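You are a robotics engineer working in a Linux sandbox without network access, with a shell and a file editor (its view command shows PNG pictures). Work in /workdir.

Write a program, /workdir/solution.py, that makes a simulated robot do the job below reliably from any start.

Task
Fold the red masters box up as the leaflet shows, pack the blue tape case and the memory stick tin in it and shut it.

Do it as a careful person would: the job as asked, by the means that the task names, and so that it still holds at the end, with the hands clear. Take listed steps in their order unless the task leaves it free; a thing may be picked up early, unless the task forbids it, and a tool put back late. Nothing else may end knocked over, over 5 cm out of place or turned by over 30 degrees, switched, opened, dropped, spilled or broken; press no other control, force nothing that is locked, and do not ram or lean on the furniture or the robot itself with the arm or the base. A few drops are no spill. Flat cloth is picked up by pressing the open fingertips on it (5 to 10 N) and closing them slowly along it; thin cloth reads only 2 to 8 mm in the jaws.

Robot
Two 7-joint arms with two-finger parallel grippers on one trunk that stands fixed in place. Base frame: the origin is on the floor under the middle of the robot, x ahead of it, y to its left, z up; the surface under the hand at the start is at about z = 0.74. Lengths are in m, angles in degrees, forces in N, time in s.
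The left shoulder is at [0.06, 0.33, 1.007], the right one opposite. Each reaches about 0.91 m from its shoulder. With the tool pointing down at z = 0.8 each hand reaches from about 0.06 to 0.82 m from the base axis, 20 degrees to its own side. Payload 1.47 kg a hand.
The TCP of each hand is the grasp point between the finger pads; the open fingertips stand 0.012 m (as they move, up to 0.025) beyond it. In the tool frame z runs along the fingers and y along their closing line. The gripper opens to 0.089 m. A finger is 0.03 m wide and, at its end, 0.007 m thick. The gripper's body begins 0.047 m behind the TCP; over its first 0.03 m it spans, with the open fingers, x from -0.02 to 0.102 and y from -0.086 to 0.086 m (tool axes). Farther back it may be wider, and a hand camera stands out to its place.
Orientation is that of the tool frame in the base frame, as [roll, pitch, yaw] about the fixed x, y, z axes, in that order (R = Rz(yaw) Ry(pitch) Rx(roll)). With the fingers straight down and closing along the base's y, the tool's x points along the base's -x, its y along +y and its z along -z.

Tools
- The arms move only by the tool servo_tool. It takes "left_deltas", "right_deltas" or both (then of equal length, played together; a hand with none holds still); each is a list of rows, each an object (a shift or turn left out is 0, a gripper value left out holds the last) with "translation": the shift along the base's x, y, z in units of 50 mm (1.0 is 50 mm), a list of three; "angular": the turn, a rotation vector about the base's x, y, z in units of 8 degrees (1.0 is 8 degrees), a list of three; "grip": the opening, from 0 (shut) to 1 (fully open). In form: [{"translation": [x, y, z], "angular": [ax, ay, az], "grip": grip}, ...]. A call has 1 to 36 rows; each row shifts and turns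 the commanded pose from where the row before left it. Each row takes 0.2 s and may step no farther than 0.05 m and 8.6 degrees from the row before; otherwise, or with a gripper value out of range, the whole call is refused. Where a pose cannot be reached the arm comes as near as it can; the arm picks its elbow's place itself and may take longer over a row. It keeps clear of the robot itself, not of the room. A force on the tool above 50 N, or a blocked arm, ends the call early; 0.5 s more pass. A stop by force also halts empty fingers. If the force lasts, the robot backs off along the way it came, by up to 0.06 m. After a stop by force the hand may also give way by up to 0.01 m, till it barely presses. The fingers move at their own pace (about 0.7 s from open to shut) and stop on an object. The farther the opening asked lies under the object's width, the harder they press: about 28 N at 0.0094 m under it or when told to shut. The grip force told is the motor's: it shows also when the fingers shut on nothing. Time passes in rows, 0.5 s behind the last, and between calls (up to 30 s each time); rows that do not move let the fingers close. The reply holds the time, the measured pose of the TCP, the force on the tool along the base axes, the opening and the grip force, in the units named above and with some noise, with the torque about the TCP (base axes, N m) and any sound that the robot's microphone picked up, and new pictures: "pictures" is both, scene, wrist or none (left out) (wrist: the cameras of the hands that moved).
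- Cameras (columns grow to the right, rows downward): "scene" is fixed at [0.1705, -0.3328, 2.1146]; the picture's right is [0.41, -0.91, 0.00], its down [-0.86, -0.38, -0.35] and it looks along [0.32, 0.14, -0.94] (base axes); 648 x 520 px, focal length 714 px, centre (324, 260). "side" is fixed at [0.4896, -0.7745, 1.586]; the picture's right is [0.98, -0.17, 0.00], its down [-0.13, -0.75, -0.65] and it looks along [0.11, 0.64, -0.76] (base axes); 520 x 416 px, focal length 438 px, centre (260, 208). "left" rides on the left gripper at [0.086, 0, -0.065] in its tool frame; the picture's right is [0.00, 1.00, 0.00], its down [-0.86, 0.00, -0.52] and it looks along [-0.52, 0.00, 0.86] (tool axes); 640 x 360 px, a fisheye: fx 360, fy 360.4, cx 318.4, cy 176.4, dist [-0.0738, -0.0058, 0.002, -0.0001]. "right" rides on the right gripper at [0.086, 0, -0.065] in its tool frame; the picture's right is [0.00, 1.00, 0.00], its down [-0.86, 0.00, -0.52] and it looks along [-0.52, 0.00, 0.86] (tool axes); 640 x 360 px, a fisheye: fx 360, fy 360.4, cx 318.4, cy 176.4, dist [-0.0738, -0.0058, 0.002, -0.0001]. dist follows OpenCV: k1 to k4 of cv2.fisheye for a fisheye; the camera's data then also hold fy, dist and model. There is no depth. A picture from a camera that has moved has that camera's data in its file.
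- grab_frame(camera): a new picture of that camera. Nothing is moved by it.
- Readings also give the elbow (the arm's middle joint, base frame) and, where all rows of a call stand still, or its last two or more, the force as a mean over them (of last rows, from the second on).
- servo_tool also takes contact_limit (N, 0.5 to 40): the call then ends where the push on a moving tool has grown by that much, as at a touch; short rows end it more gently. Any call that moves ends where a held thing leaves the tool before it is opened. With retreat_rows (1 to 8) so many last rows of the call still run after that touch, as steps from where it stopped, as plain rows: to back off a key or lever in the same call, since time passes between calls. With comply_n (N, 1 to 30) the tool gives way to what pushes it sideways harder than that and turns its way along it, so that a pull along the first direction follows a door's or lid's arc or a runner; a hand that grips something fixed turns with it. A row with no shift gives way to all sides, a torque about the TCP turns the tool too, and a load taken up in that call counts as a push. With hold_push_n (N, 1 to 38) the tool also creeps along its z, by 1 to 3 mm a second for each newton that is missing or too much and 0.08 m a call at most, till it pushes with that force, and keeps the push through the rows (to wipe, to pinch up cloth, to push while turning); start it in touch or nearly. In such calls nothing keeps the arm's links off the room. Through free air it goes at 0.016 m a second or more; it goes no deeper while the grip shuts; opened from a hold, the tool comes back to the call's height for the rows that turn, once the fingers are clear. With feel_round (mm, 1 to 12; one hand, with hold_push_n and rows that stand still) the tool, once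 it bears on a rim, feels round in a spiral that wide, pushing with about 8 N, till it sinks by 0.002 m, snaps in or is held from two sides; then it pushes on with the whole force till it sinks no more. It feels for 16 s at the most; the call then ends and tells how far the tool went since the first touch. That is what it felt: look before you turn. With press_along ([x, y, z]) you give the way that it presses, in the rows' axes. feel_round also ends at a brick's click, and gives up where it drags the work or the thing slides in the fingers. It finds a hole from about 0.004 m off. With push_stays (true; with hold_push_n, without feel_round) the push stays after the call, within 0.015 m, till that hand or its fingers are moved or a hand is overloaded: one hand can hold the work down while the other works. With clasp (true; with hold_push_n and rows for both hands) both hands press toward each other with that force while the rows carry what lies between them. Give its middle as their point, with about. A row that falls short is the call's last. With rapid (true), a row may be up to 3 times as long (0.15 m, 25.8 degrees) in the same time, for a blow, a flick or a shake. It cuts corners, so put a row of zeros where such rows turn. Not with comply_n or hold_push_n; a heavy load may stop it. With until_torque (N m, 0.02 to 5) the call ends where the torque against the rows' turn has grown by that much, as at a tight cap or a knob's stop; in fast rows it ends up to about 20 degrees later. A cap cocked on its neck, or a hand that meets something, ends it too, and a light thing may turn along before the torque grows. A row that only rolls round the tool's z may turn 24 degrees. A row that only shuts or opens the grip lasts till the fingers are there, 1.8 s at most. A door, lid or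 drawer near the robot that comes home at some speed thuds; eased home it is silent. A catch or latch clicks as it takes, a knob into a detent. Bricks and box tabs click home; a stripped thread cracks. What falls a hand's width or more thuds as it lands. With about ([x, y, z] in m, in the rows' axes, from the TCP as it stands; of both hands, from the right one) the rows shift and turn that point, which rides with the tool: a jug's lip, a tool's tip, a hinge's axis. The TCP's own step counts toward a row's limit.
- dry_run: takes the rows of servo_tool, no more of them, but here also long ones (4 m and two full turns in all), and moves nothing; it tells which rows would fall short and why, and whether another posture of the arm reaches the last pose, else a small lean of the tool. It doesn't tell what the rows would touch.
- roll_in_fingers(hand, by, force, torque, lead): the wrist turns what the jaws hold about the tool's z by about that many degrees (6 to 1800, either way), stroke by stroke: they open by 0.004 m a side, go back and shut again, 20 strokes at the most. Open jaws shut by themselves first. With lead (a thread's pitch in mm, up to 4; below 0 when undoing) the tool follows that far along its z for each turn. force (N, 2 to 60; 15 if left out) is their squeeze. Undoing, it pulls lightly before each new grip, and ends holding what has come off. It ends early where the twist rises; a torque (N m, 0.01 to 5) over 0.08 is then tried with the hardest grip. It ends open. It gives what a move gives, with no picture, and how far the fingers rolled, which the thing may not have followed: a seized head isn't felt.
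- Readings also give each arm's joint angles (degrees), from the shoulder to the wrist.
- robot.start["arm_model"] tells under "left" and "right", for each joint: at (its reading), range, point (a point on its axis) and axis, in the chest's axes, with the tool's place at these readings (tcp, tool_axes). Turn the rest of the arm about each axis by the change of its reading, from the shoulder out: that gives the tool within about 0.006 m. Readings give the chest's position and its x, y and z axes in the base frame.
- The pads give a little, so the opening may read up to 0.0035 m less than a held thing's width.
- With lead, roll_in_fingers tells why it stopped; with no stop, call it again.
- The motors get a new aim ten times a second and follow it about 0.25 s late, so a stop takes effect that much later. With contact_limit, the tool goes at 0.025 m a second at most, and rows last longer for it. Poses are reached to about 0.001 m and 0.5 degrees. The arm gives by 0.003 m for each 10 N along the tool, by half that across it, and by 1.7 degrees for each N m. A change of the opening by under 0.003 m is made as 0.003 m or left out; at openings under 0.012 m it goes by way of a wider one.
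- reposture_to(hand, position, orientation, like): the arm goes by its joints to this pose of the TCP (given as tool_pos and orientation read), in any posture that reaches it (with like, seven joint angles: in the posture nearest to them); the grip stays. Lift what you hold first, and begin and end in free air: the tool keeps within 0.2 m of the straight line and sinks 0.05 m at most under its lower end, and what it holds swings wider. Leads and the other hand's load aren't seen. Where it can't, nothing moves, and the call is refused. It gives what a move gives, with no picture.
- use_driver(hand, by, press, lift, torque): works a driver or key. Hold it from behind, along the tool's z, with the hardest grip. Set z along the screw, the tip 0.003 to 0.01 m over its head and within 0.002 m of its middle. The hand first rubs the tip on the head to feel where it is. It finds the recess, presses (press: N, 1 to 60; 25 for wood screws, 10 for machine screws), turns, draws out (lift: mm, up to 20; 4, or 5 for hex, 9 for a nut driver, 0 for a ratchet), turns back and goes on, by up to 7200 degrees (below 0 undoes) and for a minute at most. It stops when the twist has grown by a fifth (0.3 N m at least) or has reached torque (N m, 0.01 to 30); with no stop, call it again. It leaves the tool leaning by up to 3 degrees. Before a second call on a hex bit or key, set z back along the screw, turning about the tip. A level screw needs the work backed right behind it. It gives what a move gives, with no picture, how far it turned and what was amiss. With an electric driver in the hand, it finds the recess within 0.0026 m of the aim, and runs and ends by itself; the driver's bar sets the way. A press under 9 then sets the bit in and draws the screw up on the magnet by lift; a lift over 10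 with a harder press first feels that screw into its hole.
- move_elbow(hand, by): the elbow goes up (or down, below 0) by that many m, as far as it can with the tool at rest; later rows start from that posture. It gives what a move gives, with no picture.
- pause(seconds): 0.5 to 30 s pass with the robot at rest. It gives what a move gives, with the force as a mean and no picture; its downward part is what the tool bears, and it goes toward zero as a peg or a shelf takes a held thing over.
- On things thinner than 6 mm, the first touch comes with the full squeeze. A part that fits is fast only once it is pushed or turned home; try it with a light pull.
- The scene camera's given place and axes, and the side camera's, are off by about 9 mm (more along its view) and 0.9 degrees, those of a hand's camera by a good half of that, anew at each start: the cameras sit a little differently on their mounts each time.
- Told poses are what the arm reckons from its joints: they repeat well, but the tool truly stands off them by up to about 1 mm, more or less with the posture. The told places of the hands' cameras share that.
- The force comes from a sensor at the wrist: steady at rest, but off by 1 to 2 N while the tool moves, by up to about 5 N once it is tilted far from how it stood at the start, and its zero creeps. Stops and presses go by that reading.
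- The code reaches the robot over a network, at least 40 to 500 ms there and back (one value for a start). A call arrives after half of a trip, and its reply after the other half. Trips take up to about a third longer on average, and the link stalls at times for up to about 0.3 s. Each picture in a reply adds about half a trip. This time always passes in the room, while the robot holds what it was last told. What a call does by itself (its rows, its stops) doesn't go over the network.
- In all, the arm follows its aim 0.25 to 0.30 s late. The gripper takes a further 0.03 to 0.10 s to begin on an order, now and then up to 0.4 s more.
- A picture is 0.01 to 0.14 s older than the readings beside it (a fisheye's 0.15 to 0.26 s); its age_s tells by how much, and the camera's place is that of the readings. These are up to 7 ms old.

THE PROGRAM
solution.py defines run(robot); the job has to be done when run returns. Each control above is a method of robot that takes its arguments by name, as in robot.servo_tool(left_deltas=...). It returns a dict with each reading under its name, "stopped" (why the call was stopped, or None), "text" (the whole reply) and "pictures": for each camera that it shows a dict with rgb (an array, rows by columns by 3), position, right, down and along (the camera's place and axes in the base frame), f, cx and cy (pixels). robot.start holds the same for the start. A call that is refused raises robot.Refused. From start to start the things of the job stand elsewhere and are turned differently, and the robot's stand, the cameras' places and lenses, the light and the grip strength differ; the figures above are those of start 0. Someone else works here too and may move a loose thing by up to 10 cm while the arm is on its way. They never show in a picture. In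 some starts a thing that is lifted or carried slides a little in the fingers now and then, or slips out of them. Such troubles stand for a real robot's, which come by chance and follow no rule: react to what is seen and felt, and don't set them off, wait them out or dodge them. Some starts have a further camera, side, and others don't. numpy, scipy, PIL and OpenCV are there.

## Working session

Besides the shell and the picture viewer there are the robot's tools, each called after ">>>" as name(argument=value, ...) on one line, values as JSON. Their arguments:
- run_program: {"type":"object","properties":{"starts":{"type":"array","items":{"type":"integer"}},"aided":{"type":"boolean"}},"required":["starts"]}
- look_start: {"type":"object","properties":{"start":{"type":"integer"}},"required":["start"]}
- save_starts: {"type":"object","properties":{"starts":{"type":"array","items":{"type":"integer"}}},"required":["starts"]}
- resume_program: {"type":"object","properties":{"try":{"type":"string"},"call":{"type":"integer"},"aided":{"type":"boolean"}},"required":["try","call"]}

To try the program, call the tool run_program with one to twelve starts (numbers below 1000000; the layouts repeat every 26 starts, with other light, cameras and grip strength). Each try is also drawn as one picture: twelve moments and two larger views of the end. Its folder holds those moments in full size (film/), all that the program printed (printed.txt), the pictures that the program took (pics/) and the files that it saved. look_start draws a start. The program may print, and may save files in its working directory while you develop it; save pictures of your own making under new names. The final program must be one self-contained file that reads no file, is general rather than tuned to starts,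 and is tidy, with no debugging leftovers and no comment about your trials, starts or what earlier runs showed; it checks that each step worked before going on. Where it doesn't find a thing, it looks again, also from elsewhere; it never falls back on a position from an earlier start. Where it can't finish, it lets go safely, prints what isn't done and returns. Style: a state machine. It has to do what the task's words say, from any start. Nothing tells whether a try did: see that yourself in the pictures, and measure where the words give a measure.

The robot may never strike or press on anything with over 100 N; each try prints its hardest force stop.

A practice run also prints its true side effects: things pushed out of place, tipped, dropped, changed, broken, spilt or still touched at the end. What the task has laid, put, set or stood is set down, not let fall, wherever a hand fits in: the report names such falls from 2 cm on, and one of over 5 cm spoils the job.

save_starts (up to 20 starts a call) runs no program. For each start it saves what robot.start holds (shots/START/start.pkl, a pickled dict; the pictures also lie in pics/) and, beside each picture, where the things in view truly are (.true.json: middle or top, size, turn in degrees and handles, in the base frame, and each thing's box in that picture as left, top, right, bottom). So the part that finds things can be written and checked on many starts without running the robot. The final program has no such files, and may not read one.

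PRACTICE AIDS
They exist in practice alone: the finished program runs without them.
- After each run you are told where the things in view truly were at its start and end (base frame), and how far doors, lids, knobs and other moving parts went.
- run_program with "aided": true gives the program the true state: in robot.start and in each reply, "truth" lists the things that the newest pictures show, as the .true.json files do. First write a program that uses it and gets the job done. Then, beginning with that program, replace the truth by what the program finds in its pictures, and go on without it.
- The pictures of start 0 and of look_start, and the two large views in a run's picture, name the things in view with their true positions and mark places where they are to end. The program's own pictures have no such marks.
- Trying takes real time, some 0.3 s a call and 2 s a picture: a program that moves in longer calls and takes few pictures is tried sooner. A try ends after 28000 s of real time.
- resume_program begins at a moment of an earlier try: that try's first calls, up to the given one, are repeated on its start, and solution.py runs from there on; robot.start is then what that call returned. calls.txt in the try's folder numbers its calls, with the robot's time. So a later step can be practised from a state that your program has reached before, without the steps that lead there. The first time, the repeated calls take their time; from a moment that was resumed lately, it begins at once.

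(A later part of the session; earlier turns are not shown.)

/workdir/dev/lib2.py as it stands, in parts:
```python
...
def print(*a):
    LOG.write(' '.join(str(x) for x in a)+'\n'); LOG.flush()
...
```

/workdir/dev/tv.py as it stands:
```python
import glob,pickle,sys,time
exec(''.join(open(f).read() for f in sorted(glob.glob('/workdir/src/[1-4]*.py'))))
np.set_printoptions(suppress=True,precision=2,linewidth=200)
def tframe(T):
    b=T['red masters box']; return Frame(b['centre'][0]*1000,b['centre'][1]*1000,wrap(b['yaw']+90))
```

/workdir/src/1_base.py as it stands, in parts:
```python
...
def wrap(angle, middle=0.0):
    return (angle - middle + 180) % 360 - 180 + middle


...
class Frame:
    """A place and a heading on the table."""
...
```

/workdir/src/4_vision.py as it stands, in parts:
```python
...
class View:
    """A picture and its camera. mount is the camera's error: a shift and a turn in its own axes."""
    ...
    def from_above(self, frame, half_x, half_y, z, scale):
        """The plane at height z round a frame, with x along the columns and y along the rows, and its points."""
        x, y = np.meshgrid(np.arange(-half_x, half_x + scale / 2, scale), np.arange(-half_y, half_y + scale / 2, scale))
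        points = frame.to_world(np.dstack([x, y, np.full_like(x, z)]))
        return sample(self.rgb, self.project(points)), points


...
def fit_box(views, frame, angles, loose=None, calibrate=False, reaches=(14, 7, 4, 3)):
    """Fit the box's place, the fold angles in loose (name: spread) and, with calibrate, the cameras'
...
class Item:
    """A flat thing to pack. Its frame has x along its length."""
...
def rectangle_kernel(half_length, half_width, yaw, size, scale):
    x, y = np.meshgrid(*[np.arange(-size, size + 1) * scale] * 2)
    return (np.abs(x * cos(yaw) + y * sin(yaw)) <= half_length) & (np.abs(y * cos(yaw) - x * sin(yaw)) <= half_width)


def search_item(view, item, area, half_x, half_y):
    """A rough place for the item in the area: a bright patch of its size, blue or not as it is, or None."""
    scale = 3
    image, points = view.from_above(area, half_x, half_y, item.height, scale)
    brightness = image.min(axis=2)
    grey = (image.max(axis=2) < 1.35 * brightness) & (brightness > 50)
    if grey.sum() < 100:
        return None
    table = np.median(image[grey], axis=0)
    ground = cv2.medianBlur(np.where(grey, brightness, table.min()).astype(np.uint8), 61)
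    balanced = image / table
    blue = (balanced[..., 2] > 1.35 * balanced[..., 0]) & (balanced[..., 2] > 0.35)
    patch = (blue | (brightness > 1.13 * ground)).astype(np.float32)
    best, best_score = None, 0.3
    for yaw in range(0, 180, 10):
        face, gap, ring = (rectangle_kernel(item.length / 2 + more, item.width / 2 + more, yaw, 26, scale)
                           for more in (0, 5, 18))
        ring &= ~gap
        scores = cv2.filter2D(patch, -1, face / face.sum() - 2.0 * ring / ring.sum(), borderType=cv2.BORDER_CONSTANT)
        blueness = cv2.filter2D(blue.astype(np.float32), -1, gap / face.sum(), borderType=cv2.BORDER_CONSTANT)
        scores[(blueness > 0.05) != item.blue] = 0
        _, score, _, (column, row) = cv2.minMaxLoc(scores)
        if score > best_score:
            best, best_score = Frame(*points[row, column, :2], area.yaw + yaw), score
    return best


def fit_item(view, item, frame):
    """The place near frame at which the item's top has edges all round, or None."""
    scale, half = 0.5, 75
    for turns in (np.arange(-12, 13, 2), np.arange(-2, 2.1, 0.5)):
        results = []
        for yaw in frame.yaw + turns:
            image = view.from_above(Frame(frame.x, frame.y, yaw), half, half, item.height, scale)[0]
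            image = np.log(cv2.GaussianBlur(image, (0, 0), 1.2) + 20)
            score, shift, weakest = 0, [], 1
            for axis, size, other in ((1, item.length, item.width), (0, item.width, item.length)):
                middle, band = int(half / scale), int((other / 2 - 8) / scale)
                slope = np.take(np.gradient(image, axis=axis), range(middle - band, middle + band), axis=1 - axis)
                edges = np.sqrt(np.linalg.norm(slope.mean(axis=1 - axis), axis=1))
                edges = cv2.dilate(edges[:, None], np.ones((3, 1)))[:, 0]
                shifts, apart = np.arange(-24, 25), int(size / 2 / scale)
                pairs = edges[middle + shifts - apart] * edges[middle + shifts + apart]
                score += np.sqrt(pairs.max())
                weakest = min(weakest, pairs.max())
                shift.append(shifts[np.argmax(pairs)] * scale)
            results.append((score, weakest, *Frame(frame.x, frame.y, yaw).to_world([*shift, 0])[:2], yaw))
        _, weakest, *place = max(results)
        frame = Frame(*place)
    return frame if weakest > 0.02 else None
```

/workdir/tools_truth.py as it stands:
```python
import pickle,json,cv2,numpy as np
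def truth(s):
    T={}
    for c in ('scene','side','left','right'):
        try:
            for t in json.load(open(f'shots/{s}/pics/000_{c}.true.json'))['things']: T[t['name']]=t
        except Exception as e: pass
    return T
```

```bash
cd /workdir && cat dev/lib2.py dev/steps2.py dev/steps3.py
```

```text
import re, numpy as np, cv2, time, pickle
from scipy.spatial.transform import Rotation as Rot
LOG=open('log.txt','w')
def print(*a):
    LOG.write(' '.join(str(x) for x in a)+'\n'); LOG.flush()
np.set_printoptions(suppress=True,precision=2,linewidth=200)
DOWN=Rot.from_euler('xyz',[180,0,0],degrees=True)   # camera toward +x
def rz(a): return Rot.from_euler('z',a,degrees=True)
sind=lambda a:np.sin(np.radians(a))
cosd=lambda a:np.cos(np.radians(a))
def tiplen(w): return 12+np.sqrt(55**2-(35.465-(88.9-w)/2)**2)-42.04
def orient(az,lx=0,ly=0): return Rot.from_rotvec(np.radians([-ly,lx,0]))*rz(az)*DOWN
def P(x,y,z,az,lx=0,ly=0,w=0): return np.array([x,y,z,az,lx,ly,w],float)
def at(pt,off,az,lx=0,ly=0,w=0):
    """pose whose point off (box axes when upright, from tip centre) is at pt"""
    p=np.array(pt,float)-Rot.from_rotvec(np.radians([-ly,lx,0])).apply(np.array(off,float))
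    return P(*p,az,lx,ly,w)
def pose(r,h):
    return np.array(r[h+'_tool_pos']), Rot.from_euler('xyz',r[h+'_orientation'],degrees=True)
class Kin:
    def __init__(s,start,h):
        m=start['arm_model'][h]; c=np.array(start['chest position']); A=np.array(start['chest axes']).T
        s.at=np.radians(m['at']); s.lim=np.radians(m['range'])
        s.pt=np.array(m['point'])@A.T+c; s.ax=np.array(m['axis'])@A.T; s.ax/=np.linalg.norm(s.ax,axis=1)[:,None]
        s.tcp=A@np.array(m['tcp'])+c; s.R=Rot.from_matrix(A@np.array(m['tool_axes']).T).as_matrix()
    def fk(s,q):
        R=np.eye(3); t=np.zeros(3); P=[];Z=[]
        for i in range(7):
            P.append(R@s.pt[i]+t); Z.append(R@s.ax[i])
            Ri=Rot.from_rotvec(s.ax[i]*(q[i]-s.at[i])).as_matrix()
            t=R@(s.pt[i]-Ri@s.pt[i])+t; R=R@Ri
        return R@s.tcp+t,R@s.R,np.array(P),np.array(Z)
    def ik(s,p,R,q):
        q=np.array(q,float)
        for i in range(60):
            p0,R0,Pt,Z=s.fk(q)
            e=np.r_[p-p0,0.3*(R*Rot.from_matrix(R0).inv()).as_rotvec()]
            J=np.vstack([np.cross(Z,p0-Pt).T,0.3*Z.T])
            q+=np.clip(J.T@np.linalg.solve(J@J.T+1e-4*np.eye(6),e),-.3,.3)
        return q
SG={'left':1,'right':-1}
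SHORT={'left side':'LS','right side':'RS','left front ear':'LF','right front ear':'RF','left back ear':'LB','right back ear':'RB','front wall':'FW','wall top':'WT','inner wall':'IW','back wall':'BW','lid':'LID','left lid wing':'LW','right lid wing':'RW','lid flap':'FL'}
DATA=[]
class X:
    def __init__(s,robot):
        s.last={}; s.holder=None; s.robot=robot; s.r=robot.start; s.T={}; s.upd(s.r)
        s.cmd={h:pose(s.r,h) for h in SG}; s.w={h:s.r[h+'_opening']*1000 for h in SG}
        if 'red masters box' not in s.T: s.look()
        s.frame()
    def upd(s,r):
        s.r=r; s.tr(r)
    def tr(s,r):
        for t in r.get('truth') or []: s.T[t['name'].replace('red masters box ','')]=t
    def look(s,*cams):
        for c in cams or ('side','scene'): s.tr(s.robot.grab_frame(camera=c))
    def frame(s):
        b=s.T['red masters box']; s.c=np.array(b['centre'][:2]+[0.74]); s.yaw=(b['yaw']+270)%360-180; s.B=rz(s.yaw)
    def sync(s,h): s.cmd[h]=pose(s.r,h)
    def world(s,q):
        R=s.B*orient(*q[3:6])
        return s.c+s.B.apply(q[:3]/1000)-R.apply([0,0,tiplen(q[6])/1000]),R
    def local(s,h,meas=False):
        p,R=pose(s.r,h) if meas else s.cmd[h]
        w=s.r[h+'_opening']*1000 if meas else s.w[h]
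        t=s.B.inv().apply(p+R.apply([0,0,tiplen(w)/1000])-s.c)*1000
        Rb=s.B.inv()*R; u=-Rb.apply([0,0,1]); a=np.degrees(np.arccos(np.clip(u[2],-1,1))); l=u[:2]/max(1e-9,np.hypot(*u[:2]))*a
        v=(Rot.from_rotvec(np.radians([-l[1],l[0],0])).inv()*Rb).apply([1,0,0])
        az=np.degrees(np.arctan2(v[1],v[0])); mid=-35*SG[h]-s.yaw
        return P(*t,(az-mid+180)%360-180+mid,*l,w)
    def home(s,h,q):
        p,R=s.world(q); sg=SG[h]
        k=Kin(s.robot.start,h)
        q0=np.radians([35,10,0,110,0,60,sg*(q[3]+s.yaw)+35])
        like=np.degrees(k.ik(p,R,q0))
        s.upd(s.robot.reposture_to(hand=h,position=list(p),orientation=list(R.as_euler('xyz',degrees=True)),like=list(like)))
        s.sync(h)
    def go(s,left=None,right=None,step=45,astep=8,still=0,**kw):
        W={h:(w if isinstance(w,list) else [w]) for h,w in (('left',left),('right',right)) if w is not None}
        K=max(len(w) for w in W.values())
        rows={h:[] for h in W}; aims={h:[] for h in W}; cur={h:s.local(h) for h in W}
        for k in range(K):
            seg={h:(cur[h],w[min(k,len(w)-1)]) for h,w in W.items()}
            n=int(max(max(1,np.ceil((np.linalg.norm(b[:3]-a[:3])+0.45*np.linalg.norm(b[4:6]-a[4:6]))/step-1e-6),np.ceil(np.linalg.norm(b[3:6]-a[3:6])/astep-1e-6)) for a,b in seg.values()))
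            for h,(a,b) in seg.items():
                for i in range(1,n+1):
                    q=a+(b-a)*i/n; p1,R1=s.world(q); p0,R0=s.cmd[h]
                    o={'translation':list((p1-p0)/0.05),'angular':list(np.degrees((R1*R0.inv()).as_rotvec())/8)}
                    if abs(q[6]-s.w[h])>1e-6: o['grip']=float(np.clip(q[6]/88.9,0,1))
                    rows[h].append(o); aims[h].append((p1,R1,q[6])); s.cmd[h]=(p1,R1); s.w[h]=q[6]
                cur[h]=b
        for h in rows: rows[h]+=[{'translation':[0,0,0]}]*still; aims[h]+=[(*s.cmd[h],s.w[h])]*still
        N=len(next(iter(rows.values())))
        pic=kw.pop('pictures','none')
        i=0
        while i<N:
            r=s.robot.servo_tool(**{h+'_deltas':v[i:i+36] for h,v in rows.items()},pictures=pic if i+36>=N else 'none',**kw)
            s.upd(r)
            for l in r['text'].split('\n'):
                if any(k in l for k in ('reach','sound','heard','clear','click')): print('   !',l[:200])
            if r['stopped'] and 'held thing left' in r['stopped']:
                k=i+int(re.search(r'row (\d+)',r['stopped']).group(1))-1
                k=min(k,N-1); print('   (slip',k,N,')')
                for h in rows:
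                    p0,R0=pose(r,h); p1,R1,w1=aims[h][min(k,len(aims[h])-1)]
                    d=(p1-p0)/0.05; a=np.degrees((R1*R0.inv()).as_rotvec())/8
                    m=int(max(np.linalg.norm(d),np.linalg.norm(a)))+1
                    rows[h][k:k+1]=[{'translation':list(d/m),'angular':list(a/m),'grip':float(np.clip(w1/88.9,0,1))}]*m
                    aims[h][k:k+1]=[(p1,R1,w1)]*m
                N=max(len(v) for v in rows.values())
                for h in rows: rows[h]+=[{'translation':[0,0,0]}]*(N-len(rows[h]))
                i=k; r['stopped']=None; continue
            if r['stopped']:
                if 'as was asked' not in r['stopped']: print('   STOP',r['stopped'][:200])
                if 'passed its limit' in r['stopped']: raise RuntimeError('force stop')
                break
            i+=36
        if r['stopped'] or 'out of reach' in r['text'] or 'hold_push_n' in kw:
            for h in rows: s.sync(h)
        return r
    def mv(s,h,q,**kw): return s.go(**{h:q},**kw)
    def Fb(s,h):
        return np.round(s.B.inv().apply(s.r.get(h+'_mean force',s.r[h+'_wrist_force'])),1)
    def st(s,tag,look=True,hs=('left','right')):
        if look: s.look()
        b=s.T['red masters box']
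        for h in SG:
            if h!=s.holder:
                p,R=pose(s.r,h); DATA.append(dict(tag=tag,h=h,q=s.r[h+'_joint angles'],F=s.r.get(h+'_mean force',s.r[h+'_wrist_force']),M=s.r[h+'_wrist_torque'],dp=p-s.cmd[h][0],dr=(R*s.cmd[h][1].inv()).as_rotvec()))
        pickle.dump(DATA,open('data.pkl','wb'))
        print(f"[{tag}] t={s.r['time']}",*[(f"{h[0].upper()}{np.round(s.local(h,True)[:3],1)} w{s.r[h+'_opening']*1000:.0f} " if h!=s.holder else 'H')+f"F{s.Fb(h)}" for h in hs],' '.join(f"{v}={s.T[n]['now']:.0f}" for n,v in SHORT.items() if n in s.T and abs(s.T[n]['now']-s.last.get(n,0))>0.9 and not s.last.update({n:s.T[n]['now']})),np.round(s.B.inv().apply(np.array(b['centre'])-s.c)*1000),b['yaw'],b['tilt'])
    def hold(s,h,q,n=35,bias=(0,0)):
        u=q.copy(); u[2]=60; d=q.copy(); d[2]=5+15*abs(sind(q[5]))
        s.mv(h,[u,d],still=1)
        rad=s.cmd[h][0][:2]-np.array([0.06,0.33*SG[h]]); rad/=np.linalg.norm(rad)
        F=-0.35*n*np.r_[rad,0]+s.B.apply([bias[0],bias[1],0])
        v=F/1.5/50/6
        z=[{'translation':[0,0,0]}]
        r=s.robot.servo_tool(**{h+'_deltas':z*3+[{'translation':list(v)}]*6+z*3},hold_push_n=n,push_stays=True,press_along=[0,0,-1])
        s.upd(r); s.sync(h); s.holder=h
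        if r['stopped']: print('   STOP',r['stopped'])
    def up(s,h,z=70):
        q=s.local(h); q[2]=z; s.holder=None if s.holder==h else s.holder
        s.mv(h,q,still=1); s.sync(h); s.mv(h,q,still=1)
def side(x,h,tops=(149,)):
    g=SG[h]; az=90*g
    T=lambda y,z:P(0,g*(y+15),z,az)
    x.mv(h,[T(137,60),T(137,4)],still=1)
    x.mv(h,T(137,-6),step=2,contact_limit=2)
    z0=x.local(h,True)[2]
    pre=14
    x.mv(h,T(129.5-pre,z0-0.3),step=4,still=1)
    x.st('pre',False)
    x.mv(h,[T(91.5+(38-pre)*cosd(a),z0+(38-pre*np.interp(a,[0,50],[0,0.6]))*sind(a)) for a in range(5,56,5)])
    x.st('lifted')
    arc=lambda a,r=30:T(91.5+r*cosd(a)+1.5*sind(a),1.5+r*sind(a)-1.5*cosd(a))
    x.mv(h,[T(135,25),T(135,4)],step=15)
    x.mv(h,[T(126,8),T(120,18),T(108,26)],step=8)
    def ang():
        q=x.local(h,True); dy=91.5-(g*q[1]-15); dz=q[2]-1.5
        return 180-np.degrees(np.arctan2(dz,dy)-1.5/np.hypot(dy,dz))
    top=tops[0]; c=top+4
    x.mv(h,[arc(a) for a in np.linspace(90,c,5)],step=8,still=8)
    for i in range(3):
        e=top-ang(); x.st(f'top {ang():.1f}')
        if e<1: break
        c+=e; x.mv(h,arc(c),still=6)
    x.upd(x.robot.pause(seconds=3)); x.st(f'top {ang():.1f}')
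    x.mv(h,[arc(a) for a in np.linspace(top,90,5)]+[T(110,30),T(120,70)],step=10); x.st('side done')
def ear(x,h,e,top=145):
    g=SG[h]; az=90*g
    def T(a,z=None,r=28):
        if z is None: z=np.interp(a,[60,110,130],[6,14,7])
        u=np.array([e*cosd(a),-g*sind(a)]); n=np.array([e*sind(a),g*cosd(a)])
        c=np.array([68*e,g*93])+r*u+(1.5+abs(n[0])*7+abs(n[1])*15)*n
        return P(*c,z,az)
    x.mv(h,[T(-55,70),T(-55)])
    x.mv(h,[T(a) for a in range(-45,top+1,10)],still=12); x.st('ear in')
    x.mv(h,[T(a) for a in range(top-20,59,-20)]+[T(60,70)]); x.st('ear rel')
def carry(x,h,tx,ty,tyaw,az=0):
    g=SG[h]
    x.mv(h,[P(0,93*g,70,az,w=36),P(0,93*g,14,az,w=36),P(0,93*g,14,az,w=0)],still=4); x.st('pinched')
    d=np.array([tx,ty,0.74])-x.c; da=tyaw-x.yaw
    k=int(max(np.linalg.norm(d)/0.02,abs(da)/5))+1
    q=x.local(h); rows=[]
    for i in range(k):
        x.c=x.c+d/k; x.yaw+=da/k; x.B=rz(x.yaw)
        p1,R1=x.world(q); p0,R0=x.cmd[h]; x.cmd[h]=(p1,R1)
        rows.append({'translation':list((p1-p0)/0.05),'angular':list(np.degrees((R1*R0.inv()).as_rotvec())/8)})
    x.upd(x.robot.servo_tool(**{h+'_deltas':rows})); print(x.r['stopped']); x.st('carried')
    x.mv(h,[P(0,93*g,14,az,w=30)],still=2); x.mv(h,[P(0,93*g,70,az,w=30),P(0,160*g,70,90*g,w=0)]); x.st('let go'); x.frame(); print(x.c,x.yaw)
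def at2(pt,off,az,lx=0,ly=0,w=0):
    return at(pt,rz(az).apply(off),az,lx,ly,w)
def front(x,h,y=5):
    g=SG[h]; w=44; s=-g; y=g*y          # finger 1 (side s) lifts first
    def W(px,z1,dz,d,lx=0):
        """leading face at px; finger 1 at height z1, finger 2 lower by dz; d>0: finger 1 leads"""
        ly=-s*np.degrees(np.arcsin(dz/51))
        return at([px-25*abs(sind(d)),y,z1-dz*22/51],[15,0,0],-s*d,lx,ly,w)
    x.mv(h,[W(-160,60,0,5),W(-160,4,0,5)],still=1)
    x.mv(h,W(-160,-6,0,5),step=2,contact_limit=2)
    z0=x.local(h,True)[2]; print('z0',z0)
    X0=-152+7
    x.mv(h,W(X0,z0+1.5,0,5),step=4,still=2); x.st('pre')
    x.mv(h,W(X0+1,z0+15,11,5),step=3,astep=3,still=2); x.st('raised')
    x.mv(h,[W(X0+1,z0+15,11,0),W(X0+1,z0+15,11,-5)],astep=3,still=2); x.st('swapped')
    x.mv(h,[W(X0+1,z0+5,0,-5),W(X0+1,z0+5,0,0)],astep=4,still=2); x.st('level')
    def arc(a):
        E=np.array([-71.5-80.5*cosd(a)-1.5*sind(a),1.5+80.5*sind(a)-1.5*cosd(a)])
        l=np.interp(a,[10,30],[0,20]); k=np.interp(a,[10,50],[8,18])
        if a<=70: return W(*(E+k*np.array([sind(l),-cosd(l)])+[np.interp(a,[10,30],[6,4]),0]),0,0,-l)
        return W(-71.5-62*cosd(a)-1.5*sind(a)+4,1.5+62*sind(a),0,0,-20)
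    for aa in ((15,20),(25,30),(40,50,60),(70,80,90)):
        x.mv(h,[arc(a) for a in aa],step=6,astep=5); x.st(f'lift {aa[-1]}')
    x.mv(h,[arc(a) for a in (70,50,35)]+[W(-165,40,0,0)],step=15); x.st('rel')
def roll(x,h,y=5):
    g=SG[h]; az=90*g; w=40
    T=lambda px,z,w=w,lx=0:at([px,g*y,z],[w/2+7,0,0],az,lx,0,w)   # outer tip corner of rear finger
    U=lambda px,z,w=w,lx=0:at([px,g*y,z],[w/2,0,0],az,lx,0,w)   # pad tip corner of rear finger
    x.mv(h,[T(-150,45)])
    x.mv(h,[T(-71.5-66*cosd(a)-1.5*sind(a),1.5+66*sind(a)) for a in range(40,91,10)],step=10); x.st('wall up')
    for px,z in ((-62,68),(-54,68),(-47,67),(-41,63),(-37,56),(-35,48),(-35,38)):
        x.mv(h,T(px,z),step=5,still=1); x.st(f'roll {px} {z}')
    r=24
    for f in (105,120,135,150,165,180):
        px=-64.7+r*sind(f)-1.5*cosd(f)
        x.mv(h,U(px,39.6+r*cosd(f)+1.5*sind(f)-2,px+73),step=4,still=2); x.st(f'roll {f}'); print(x.r[h+'_grasp_force'])
    x.mv(h,P(-68,g*y,14,az,w=0),still=3); x.st('pinch');print(x.r[h+'_opening'],x.r[h+'_grasp_force'])
    x.mv(h,P(-68,g*y,14,az,w=40),still=2); x.st('open'); x.up(h,70); x.st('up')
```

```bash
cd /workdir && for f in e9 e11 e12 e13 e14 e15 e16 steps4 steps6 e21; do echo "#### $f"; cat dev/$f.py; done
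```

```text
#### e9
def run(robot):
    x=X(robot)
    x.home('left',P(0,200,150,90)); x.home('right',P(0,-200,150,-90))
    x.hold('right',P(0,-40,0,-90,w=55),bias=(0,7)); x.st('hold'); x.frame()
    side(x,'left')
    x.up('right'); x.go(right=P(0,-160,70,-90)); x.look(); x.frame()
    carry(x,'left',0.51,0.05,0)
    x.hold('left',P(0,40,0,90,w=55),bias=(0,-7)); x.st('hold'); x.frame()
    side(x,'right')
    ear(x,'right',-1); ear(x,'right',1)
    x.go(right=P(0,-160,70,-90));x.up('left'); x.go(left=P(0,160,70,90)); x.look(); x.frame()
    x.hold('right',P(0,-40,0,-90,w=55)); x.st('hold'); x.frame()
    ear(x,'left',-1); ear(x,'left',1)
    x.go(left=P(0,160,70,90));x.up('right',70); x.go(right=P(0,-160,70,-90)); x.st('end')
    x.frame()
    x.hold('left',P(30,40,0,90,0,18,w=25),bias=(-2,0)); x.st('hold'); x.frame()
    front(x,'right'); x.frame(); roll(x,'right')
#### e11
def run(robot):
    x=X(robot); x.w['left']=0; x.w['right']=0
    x.look(); x.frame()
    x.hold('left',P(0,40,0,90,w=55),bias=(0,-7)); x.st('hold'); x.frame()
    h='right'; g=-1; az=-90
    T=lambda y,z:P(0,g*(y+15),z,az)
    arc=lambda a,r=30:T(91.5+r*cosd(a)+1.5*sind(a),1.5+r*sind(a)-1.5*cosd(a))
    side(x,h,())
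    x.mv(h,[T(135,25),T(135,4)],step=15)
    x.mv(h,[T(126,8),T(120,18),T(108,26)],step=8)
    for top,t in ((140,0),(140,0),(140,3),(140,10),(140,30),(160,0),(160,10),(175,0),(175,10)):
        x.mv(h,[arc(a) for a in np.linspace(90,top,5)],step=8,still=2)
        if t: x.upd(robot.pause(seconds=t))
        x.st(f'top {top} {t}')
        x.mv(h,[arc(a) for a in np.linspace(top,90,5)]+[T(115,30)],step=8); x.st('rel')
    x.upd(robot.pause(seconds=20)); x.st('later')
#### e12
def roll(x,h,y=5):
    g=SG[h]; w=44
    C=lambda px,z,lx=0:at([px,g*y,z],[15,0,0],0,lx,0,w)
    R=lambda px,z,lx=0:at([px,g*y,z],[-15,0,0],0,lx,0,w)
    x.mv(h,[C(-150,45)])
    x.mv(h,[C(-71.5-66*cosd(a)-1.5*sind(a),1.5+66*sind(a)) for a in range(40,91,10)],step=10); x.st('wall up')
    for px,z,lx in ((-58,67,0),(-48,62,0),(-42,54,0),(-38,46,0),(-36,38,0),(-36,32,0),(-36,26,0)):
        x.mv(h,C(px,z,lx),step=5,still=1); x.st(f'roll {px} {z}')
    x.mv(h,[C(-36,39),R(-44,38)],step=6,still=1); x.st('slid')
    for f in (105,120,135,150,165,180,190,200):
        r=np.interp(f,[90,180],[21,29])
        px=-64.7+r*sind(f)-1.5*cosd(f)
        x.mv(h,R(px,max(10,39.6+r*cosd(f)+1.5*sind(f)-3)),step=4,still=2); x.st(f'roll {f}')
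    x.upd(x.robot.pause(seconds=3)); x.st('held')
    x.mv(h,[R(-55,12),R(-40,20),R(-25,35),R(-20,70)],step=8); x.st('up')
def run(robot):
    x=X(robot); x.holder='left'
    x.look(); x.frame(); roll(x,'right')
#### e13
def chain(fw,wt,iw,r,off=1.5):
    d=lambda a:np.array([-cosd(a),sind(a)])
    a=fw+wt+iw
    return np.array([-71.5,1.5])+38.1*d(fw)+6.8*d(fw+wt)+r*d(a)+off*d(a-90)
def roll2(x,h,y=5):
    g=SG[h]; az=90*g
    def R(p,l,w): return at([p[0],g*y,p[1]],[w/2,0,0],az,l,0,w)
    def Q(px,z,l): return R((px,z),l,(px+75)/cosd(l))
    r=21
    x.mv(h,[R((-80,85),-20,40),R(chain(53,57,24,r,6),-20,40)]+[R(chain(fw,57,24,r),-20,40) for fw in (60,70,80,88)],step=8); x.st('fw')
    x.mv(h,[Q(-45,41,-20),Q(-45,32,-15),Q(-45,22,-8),Q(-47,12,0)],step=4,astep=3,still=2); x.st('down')
    for px,z in ((-52,11),(-56,14),(-60,18),(-63,21),(-66,25)):
        x.mv(h,Q(px,z,0),step=2,still=1); x.st(f'close {px} {z}'); print(x.r[h+'_grasp_force'],x.r[h+'_opening'])
    x.mv(h,Q(-66,12,0),step=2,still=1); x.st('down'); print(x.r[h+'_grasp_force'],x.r[h+'_opening'])
    x.mv(h,P(-68,g*y,12,az,w=0),still=3); x.st('pinch');print(x.r[h+'_opening'],x.r[h+'_grasp_force'])
    x.mv(h,P(-68,g*y,12,az,w=40),still=2); x.st('open'); x.up(h,70); x.st('up')
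def run(robot):
    x=X(robot); x.holder='left'
    x.look(); x.frame(); roll2(x,'right')
#### e14
def run(robot):
    x=X(robot); x.holder='left'
    x.look(); x.frame(); h='right'
    x.mv(h,[P(-66,-5,60,-90),P(-66,-5,47,-90)],still=2); x.st('above')
    for n in (3,6,10,15,20,30):
        r=x.mv(h,P(-66,-5,25,-90),step=2,contact_limit=n if n==3 else 5); x.st(f'press'); print(r['text'][-600:])
    x.up(h,70); x.st('up')
#### e15
def run(robot):
    x=X(robot); x.holder='left'
    x.look(); x.frame(); h='right'
    x.mv(h,[P(-66,-5,47,-90),P(-66,-5,35,-90)],step=3,still=3); x.st('pressed')
    x.mv(h,[P(-66,-5,70,-90),P(-20,-200,120,-90)]); x.up('left',70); x.st('free'); x.frame(); print(x.c,x.yaw)
    x.mv('left',[P(150,20,130,90)],still=3,pictures='wrist')
    x.mv('left',[P(160,-20,150,90)],still=3,pictures='wrist')
    x.mv('left',[P(140,0,150,0)],still=3,pictures='wrist')
    x.mv('left',[P(140,0,150,-90)],still=3,pictures='wrist')
#### e16
def run(robot):
    x=X(robot); x.look(); x.frame()
    x.go(left=P(100,400,150,90),right=P(-68,-60,80,-90))
    carry2(x,'right',P(-68,30,18,-90),0.52,-0.04,90)
    tilt(x,'right',80)
#### steps4
def fold(x,h,c,n,L,az,top,pre=14,lean=7,w=40,push=16):
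    c=np.array(c,float); n=np.array(n,float); r=L-7
    def U(d,z): return at([*(c+n*d),z],[*(n*w/2),0],az,*(n*lean),w)
    T=lambda d,z:P(*(c+n*(d+7)),z,az)
    x.mv(h,[U(L+6,60),U(L+6,4)],still=1)
    x.mv(h,U(L+6,-6),step=2,contact_limit=2)
    z0=x.local(h,True)[2]-U(0,0)[2]; print('z0',z0)
    F0=x.Fb(h)[:2]@n
    x.mv(h,[U(L-pre,z0),U(L-pre,z0+3)],step=4,still=2)
    for i in range(3):
        f=x.Fb(h)[:2]@n-F0; x.st(f'pre {pre:.1f} {f:.1f}')
        if f>push-1.5: break
        pre+=min(8,(push-f)*1.1); x.mv(h,U(L-pre,z0+3),step=4,still=2)
    for aa in ((5,10,15),(20,25,30),(35,40,45,50,55)):
        x.mv(h,[U(L*cosd(a)-pre*np.interp(a,[25,55],[1,0.5]),z0+3+L*sind(a)) for a in aa])
        x.st('lifted')
    arc=lambda a:T(r*cosd(a)+1.5*sind(a),1.5+r*sind(a)-1.5*cosd(a))
    x.mv(h,[U(L+6,L*.66),U(L+10,30),T(L+6,30),T(L+6,3)],step=15); x.st('behind')
    x.mv(h,[T(L-4,5),arc(40),arc(60)],step=8)
    def ang():
        q=x.local(h,True); dy=7-(q[:2]-c)@n; dz=q[2]-1.5
        return 180-np.degrees(np.arctan2(dz,dy)-1.5/np.hypot(dy,dz))
    k=top+4
    x.mv(h,[arc(a) for a in np.linspace(80,k,7)],step=8,still=8)
    for i in range(3):
        e=top-ang(); x.st(f'top {ang():.1f}')
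        if e<1: break
        k+=e; x.mv(h,arc(k),still=6)
    x.upd(x.robot.pause(seconds=3)); x.st(f'top {ang():.1f}')
    x.mv(h,[arc(a) for a in np.linspace(top,90,5)]+[T(18,30),T(28,70)],step=10); x.st('done')
def carry2(x,h,q,tx,ty,tyaw):
    u=q.copy(); u[2]=70; u[6]=40; d=q.copy(); d[6]=40
    x.mv(h,[u,d,q],still=4); x.st('pinched')
    d=np.array([tx,ty,0.74])-x.c; da=tyaw-x.yaw
    k=int(max(np.linalg.norm(d)/0.02,abs(da)/5))+1
    q=x.local(h); rows=[]
    for i in range(k):
        x.c=x.c+d/k; x.yaw+=da/k; x.B=rz(x.yaw)
        p1,R1=x.world(q); p0,R0=x.cmd[h]; x.cmd[h]=(p1,R1)
        rows.append({'translation':list((p1-p0)/0.05),'angular':list(np.degrees((R1*R0.inv()).as_rotvec())/8)})
    x.upd(x.robot.servo_tool(**{h+'_deltas':rows})); print(x.r['stopped']); x.st('carried')
def tilt(x,h,top):
    q=x.local(h)
    T=lambda a:at([71.5,q[1],1.5],[71.5-q[0],0,1.5-q[2]],q[3],a,0,0)
    for aa in ((10,20),(30,40),(50,),(60,),(70,),(80,)):
        if aa[-1]<=top: x.mv(h,[T(a) for a in aa],astep=5,step=15); x.st(f'tilt {aa[-1]}'); print(x.r[h+'_joint angles'],x.r[h+'_wrist_torque'])
    x.mv(h,[T(a) for a in range(top-10,-1,-10)],astep=5,step=15,still=1); x.st('back')
    q[6]=40; x.mv(h,q,still=2); q[2]=70; x.mv(h,q); x.st('let go'); x.frame(); print(x.c,x.yaw)
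def holdlid(x,h,s=90,y=0,lean=-28,a0=35,n=35):
    T=lambda a:at([71.5+s*cosd(a),y,5+s*sind(a)],[-7,0,0],-90,lean,0,0)
    u=T(a0); u[2]+=50
    x.mv(h,[u,T(a0)]); x.mv(h,[T(a) for a in np.linspace(a0,0,6)],step=6,still=2); x.st('lid down')
    z=[{'translation':[0,0,0]}]
    r=x.robot.servo_tool(**{h+'_deltas':z*12},hold_push_n=n,push_stays=True,press_along=[0,0,-1])
    x.upd(r); x.sync(h); x.holder=h; print(x.local(h,True))
#### steps6
def lidframe(x):
    x.look(); t=x.T['lid']; x.yaw=90+(x.T['red masters box']['yaw']); x.B=rz(x.yaw); x.c=np.array(t['pivot'][:2]+[0.74])-x.B.apply([0.1096,0,0]); print(x.c,x.yaw)
def fold3(x,h,c,n,L,az,top,lean=7,w=40,push=15,wait=3):
    c=np.array(c,float); n=np.array(n,float); r=L-7
    def U(d,z): return at([*(c+n*d),z],[*(n*w/2),0],az,*(n*lean),w)
    T=lambda d,z:P(*(c+n*(d+7)),z,az)
    x.mv(h,[U(L+6,60),U(L+6,4)],still=2)
    F0=x.Fb(h); z=-1.5; d=L+6
    for i in range(9):
        x.mv(h,U(d,z),step=3,still=2)
        F=x.Fb(h)-F0; f=F[:2]@n; z+=np.clip((F[2]-5)*0.4,-1.5,1.5)
        if f>push-1.5: break
        d-=8 if i==0 else min(4,push-f)
    z0=x.local(h,True)[2]-U(0,0)[2]; z+=0.4*min(F[2],5)
    a0=0
    for a in (7,15,24,34,45,56):
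        F=x.Fb(h)-F0; f=F[:2]@n; zt=x.local(h,True)[2]-U(0,0)[2]-z0
        if f<4: break
        z+=max(0,L*sind(a)-zt); d-=np.clip(push*cosd(a)-f+1,-2,6)+L*(cosd(a0)-cosd(a)); a0=a
        x.mv(h,U(d,z),step=3,still=2)
        if a>30: x.st(f'lift {a0}')
    arc=lambda a:T(r*cosd(a)+1.5*sind(a),1.5+r*sind(a)-1.5*cosd(a))
    x.mv(h,[U(L+6,L*.7),U(L+10,30),T(L+6,30),T(L+6,4)],step=15); x.st('behind')
    x.mv(h,[T(L-4,4),T(L*cosd(45)-4,8),T(L*cosd(65)-3,16)],step=4,still=2); x.st('s2')
    zt=1.5+L*sind(top)-1.5*cosd(top); end=T(L*cosd(top)-6,zt)
    x.mv(h,[arc(a) for a in np.linspace(90,top-15,5)]+[end],step=6,still=4)
    for i in range(3):
        e=x.local(h,True)[2]-zt; x.st(f'top {e:.1f}')
        if e<0.6: break
        end[2]-=e; x.mv(h,end,still=3)
    if wait: x.upd(x.robot.pause(seconds=wait))
    x.mv(h,[arc(a) for a in np.linspace(top-10,70,5)]+[T(18,30),T(28,70)],step=10); x.st('done')
def close(x):
    x.look(); x.frame()
    h='right'
    W=lambda z:P(-73,0,z,-180,-20)
    x.mv(h,[W(120),W(60),W(44)],still=1)
    r=x.robot.servo_tool(right_deltas=[{'translation':[0,0,0]}]*10,hold_push_n=15,push_stays=True,press_along=[0,0,-1])
    x.upd(r); x.sync(h); print(x.local(h,True)); x.st('hold')
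    l=15
    T=lambda p,l=l:at([p[0],0,p[1]],[-15,0,0],0,l,0,0)
    def C(a): return np.array([71.5+172.5*cosd(a)+1.5*sind(a),1.5+172.5*sind(a)-1.5*cosd(a)])-25*np.array([sind(l),cosd(l)])
    def F(b,a,r): t=a+b; return np.array([71.5+38.1*cosd(b)+r*cosd(t)+1.5*sind(t),1.5+38.1*sind(b)+r*sind(t)-1.5*cosd(t)])
    x.mv('left',[T(C(23)+[40,70]),T(C(23)+[15,-5])])
    x.mv('left',[T(C(a)) for a in range(25,76,5)]+[T(F(89,a,110)) for a in range(0,21,10)],step=10,still=1); x.st('lid 20')
    for a in (30,40,50,60,65,70,75,78,81):
        x.mv('left',T(F(90,a,110)),step=6,still=1); x.st(f'lid {a}',hs=('left',))
    x.look('left','right')
    x.mv(h,[P(-76,0,47,-180,-20),P(-95,0,52,-180,-20),P(-150,0,90,-180,-20)],step=5); x.st('away')
    for a in (84,87,89,90,91,92,93):
        x.mv('left',T(F(90,a,110),np.interp(a,[81,89],[15,0])),step=4,still=2); x.st(f'lid {a}',hs=('left',))
    x.mv('left',T(F(90,90,110)+[0,5],0),step=4,still=1); x.st('up5')
    x.mv('left',T(F(90,90,110)+[0,100],0),step=10,still=1); x.st('up100')
    x.upd(x.robot.pause(seconds=10)); x.look('left','right'); x.st('end')
#### e21
def run(robot):
    x=X(robot); x.holder='right'
    lidframe(x)
    x.mv('left',[P(300,-120,80,0),P(300,0,80,-90)]); lidframe(x)
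    fold3(x,'left',(242.5,0),(1,0),31,-90,145)
    x.up('right',90); x.go(right=P(-100,0,120,-90)); x.st('end')
    close(x)
```

```bash
cd /workdir && cat > dev/t3.py <<'E'
exec(open('/workdir/dev/tv.py').read())
ims=[]
for s in (10,21,4):
    S=pickle.load(open(f'runs/054_start{s}/survey.pkl','rb'))
    v=View(S['scene'],np.zeros(6)); im,_=v.from_above(Frame(560,0,-90),620,280,16,2.0)
    ims.append(im[::-1].astype(np.uint8))
cv2.imwrite('v/a.png',np.vstack(ims)[...,::-1])
E
python3 dev/t3.py
```

```text
(no output)
```

View /workdir/v/a.png

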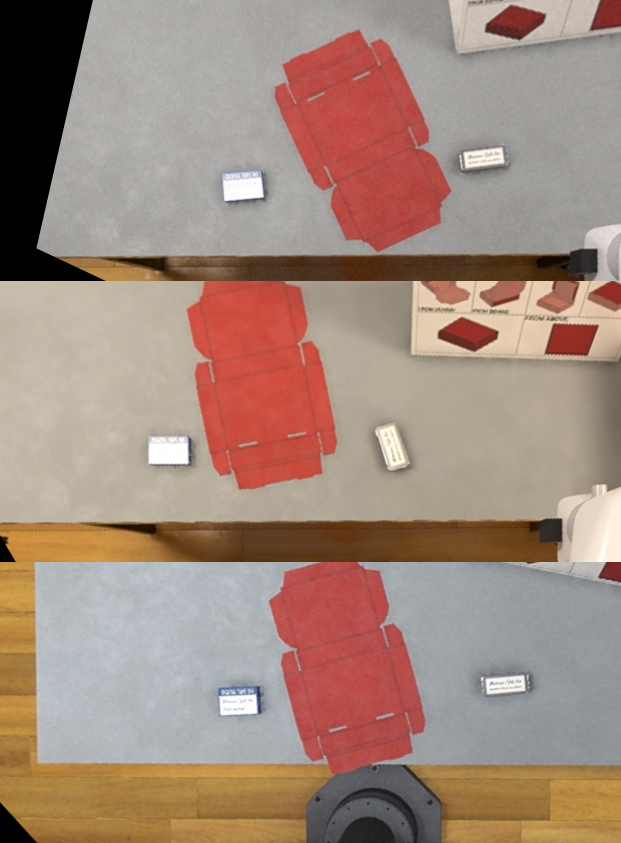

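```bash
cd /workdir && python3 - <<'E'
s=open('src/4_vision.py').read()
a=s.index('def search_item'); b=s.index('def fit_item')
new='''def search_item(view, item, area, half_x, half_y):
    """Rough places for the item in the area, best first: lone patches of its size with a bright label."""
    scale = 3
    image, points = view.from_above(area, half_x, half_y, item.height, scale)
    grey = (image.max(axis=2) < 1.4 * image.min(axis=2)) & (image.min(axis=2) > 40)
    if grey.sum() < 100:
        return []
    ground = cv2.medianBlur(np.where(grey[..., None], image, np.median(image[grey], axis=0)).astype(np.uint8), 71)
    red, green, blue = cv2.split(np.log((image + 2) / (ground + 2.0)).astype(np.float32))
    label = np.minimum(red, blue) > 0.08
    patch = (np.maximum(np.abs(red), np.abs(blue)) > 0.08) & (red - green < 0.15) & (red - blue < 0.25) & (green > -2)
    layers = cv2.merge([layer.astype(np.float32) for layer in (patch, label, blue - red > 0.15)])
    best, yaws = np.zeros(grey.shape), np.zeros(grey.shape)
    for yaw in range(0, 180, 10):
        face, gap, ring = (rectangle_kernel(item.length / 2 + more, item.width / 2 + more, yaw, 26, scale)
                           for more in (0, 6, 20))
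        inside, around = (cv2.filter2D(layers, -1, kernel / kernel.sum(), borderType=cv2.BORDER_CONSTANT)
                          for kernel in (face, ring & ~gap))
        blueness = np.minimum(inside[..., 2], 0.1)
        scores = (inside[..., 0] - 2 * around[..., 0] - 2 * (0.1 - blueness if item.blue else blueness)
                  - 2 * np.maximum(0.3 - inside[..., 1], 0))
        yaws[scores > best] = yaw
        best = np.maximum(best, scores)
    places = []
    while len(places) < 3 and best.max() > 0.4:
        at = np.unravel_index(np.argmax(best), best.shape)
        places.append(Frame(*points[at][:2], area.yaw + yaws[at])); places[-1].score = best[at]
        best[np.linalg.norm(points - points[at], axis=2) < 50] = 0
    return places


'''
open('src/4_vision.py','w').write(s[:a]+new+s[b:])
E
cat > dev/t2.py <<'E'
exec(open('/workdir/dev/tv.py').read())
sys.path.insert(0,'/workdir')
from tools_truth import truth
items=[Item('blue tape case',(80,57,16),True,1),Item('memory stick tin',(94,44,17),False,-1)]
def err(f,t): 
    if f is None: return 'None'
    return f"({f.x-t['centre'][0]*1000:.0f},{f.y-t['centre'][1]*1000:.0f},{wrap(2*(f.yaw-t['yaw']))/2:.0f}|{getattr(f,'score',0):.2f})"
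errs=lambda fs,t:' '.join(err(f,t) for f in fs)+' ; '
for s in range(26):
    st=pickle.load(open(f'shots/{s}/start.pkl','rb')); T=truth(s); T=T if isinstance(T,dict) else {x['name']:x for x in T}
    v=View(st['pictures']['scene'],np.zeros(6)); t=time.time()
    print(s,*[errs(search_item(v,i,Frame(560,0),260,600),T[i.name]) for i in items],round(time.time()-t,1))
for s in (10,21,4):
    S=pickle.load(open(f'runs/054_start{s}/survey.pkl','rb')); F=tframe(S['truth'])
    m={'L':np.zeros(6),'R':np.zeros(6)}; V=[View(S[k],m[k[0]]) for k in ('L0','L1','L2','R0','R1')]
    fit_box(V,F,{},calibrate=True,reaches=(20,10,5,3,3))
    for i,h in zip(items,'LR'):
        t=S['truth'][i.name]; o=[errs(search_item(View(S['scene'],np.zeros(6)),i,Frame(560,0),260,600),t)]
        for k in ('','2'):
            v=View(S[i.name+k],m[h]); f=search_item(v,i,Frame(t['centre'][0]*1000,t['centre'][1]*1000),180,180); o+=[errs(f,t),err(fit_item(v,i,f[0]) if f else None,t)]
        print(s,i.name,*o)
E
python3 dev/t2.py
```

```text
0  ;  (272,69,5|0.59) (284,-87,15|0.54) ;  0.8
1 (10,-13,-6|0.48) ;  (-4,16,-14|0.51) (236,571,16|0.40) ;  0.8
2 (-10,-15,0|0.50) (-37,-453,-90|0.47) ;  (-8,-10,-3|0.54) (313,44,-3|0.50) (316,-73,-13|0.41) ;  0.9
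3 (6,-10,-7|0.50) ;  (-134,694,-23|0.44) ;  0.8
4 (35,-18,-3|0.65) (68,-525,-3|0.44) ;  (36,13,-5|0.50) ;  0.8
5 (-58,-763,-27|0.45) (-16,8,-77|0.42) ;  (9,-257,-33|0.60) (348,94,-83|0.42) ;  0.8
6 (6,-16,9|0.41) ;  (257,-47,3|0.46) ;  0.9
7 (15,-16,-70|0.54) ;  (244,60,-22|0.45) (127,222,-12|0.42) ;  0.8
8 (-29,-6,7|0.47) ;  (-103,439,6|0.45) (257,-236,6|0.43) ;  0.8
9 (0,-26,-89|0.71) (258,-728,-89|0.53) ;  (303,-97,-13|0.58) (273,-271,87|0.54) (-15,860,57|0.42) ;  0.8
10 (-30,8,15|0.44) ;  (-16,842,73|0.45) (-85,485,13|0.41) ;  0.9
11  ;  (367,-242,-82|0.48) (-23,10,-2|0.43) ;  0.9
12 (2,-21,-88|0.54) ;  (4,-339,13|0.62) (166,3,83|0.46) (136,51,-47|0.42) ;  0.8
13 (-34,2,2|0.75) ;  (-177,-206,-53|0.48) (-114,-272,-23|0.44) ;  0.8
14  ;  (-96,596,-76|0.60) ;  0.8
15  ;  (320,-378,55|0.48) (227,-396,-25|0.40) ;  0.8
16  ;  (268,31,-22|0.50) (28,673,88|0.46) (64,712,18|0.42) ;  0.8
17 (16,-25,-83|0.56) ;  (278,388,-76|0.42) ;  0.8
18 (-104,49,3|0.48) ;  (-139,532,-3|0.46) ;  0.8
19 (-3,3,-81|0.56) ;  (-97,-207,-67|0.55) (65,201,43|0.44) (98,162,3|0.42) ;  0.8
20 (-6,-26,84|0.52) ;  (287,753,-33|0.61) (-43,-390,-43|0.43) ;  0.7
21 (3,-11,-90|0.56) (282,-272,-60|0.43) (243,-206,-70|0.40) ;  (-170,-266,62|0.40) ;  0.7
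22 (10,-14,89|0.44) ;  (269,-360,19|0.56) (-121,-204,89|0.41) ;  0.8
23 (3,-22,-11|0.55) ;   ;  0.8
24 (29,-10,84|0.49) ;  (25,-284,87|0.54) (358,115,17|0.47) ;  0.7
25 (46,-777,54|0.57) (-8,3,84|0.52) ;  (-27,-263,66|0.68) ;  0.7
10 blue tape case (-24,-7,85|0.50) (-147,-688,85|0.49) ;   ;  None  ;  None
10 memory stick tin (-196,-214,83|0.70) ;  (-3,-9,3|0.74) ;  (1,-1,0|0.00) (162,93,-37|0.64) (-3,9,-7|0.57) (120,-105,73|0.45) ;  None
21 blue tape case (6,7,0|0.57) ;   ;  None  ;  None
21 memory stick tin (277,-374,62|0.48) ;  (-3,0,-18|0.59) ;  (1,-2,-4|0.00) (0,-3,-18|0.46) ;  (0,-0,-4|0.00)
4 blue tape case (32,-18,-3|0.65) (68,-525,-3|0.42) ;   ;  None  ;  None
4 memory stick tin (36,10,-5|0.48) ;  (0,-18,5|0.55) ;  (3,-27,1|0.00) (-3,3,-5|0.58) ;  (0,-1,1|0.00)
```

```bash
cd /workdir && cat > dev/t3.py <<'E'
exec(open('/workdir/dev/tv.py').read())
sys.path.insert(0,'/workdir')
from tools_truth import truth
ims=[]
for n in ('blue tape case','memory stick tin'):
  for s in range(26):
    st=pickle.load(open(f'shots/{s}/start.pkl','rb')); T=truth(s); T=T if isinstance(T,dict) else {x['name']:x for x in T}
    v=View(st['pictures']['scene'],np.zeros(6)); t=T[n]
    im,_=v.from_above(Frame(t['centre'][0]*1000,t['centre'][1]*1000,t['yaw']),95,75,16,1.5)
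    im=im[::-1].astype(np.uint8).copy(); cv2.putText(im,str(s),(2,12),0,.4,(255,255,0),1); ims.append(im)
  ims.append(im*0)
cv2.imwrite('v/a.png',np.vstack([np.hstack(ims[i:i+9]) for i in range(0,54,9)])[...,::-1])
ims=[]
for s in (10,21,4):
    S=pickle.load(open(f'runs/054_start{s}/survey.pkl','rb'))
    ims.append(np.hstack([cv2.resize(S[n+k]['rgb'],None,fx=.5,fy=.5,interpolation=cv2.INTER_AREA) for n in ('blue tape case','memory stick tin') for k in ('','2')]))
cv2.imwrite('v/b.png',np.vstack(ims)[...,::-1])
E
python3 dev/t3.py
```

```text
(no output)
```

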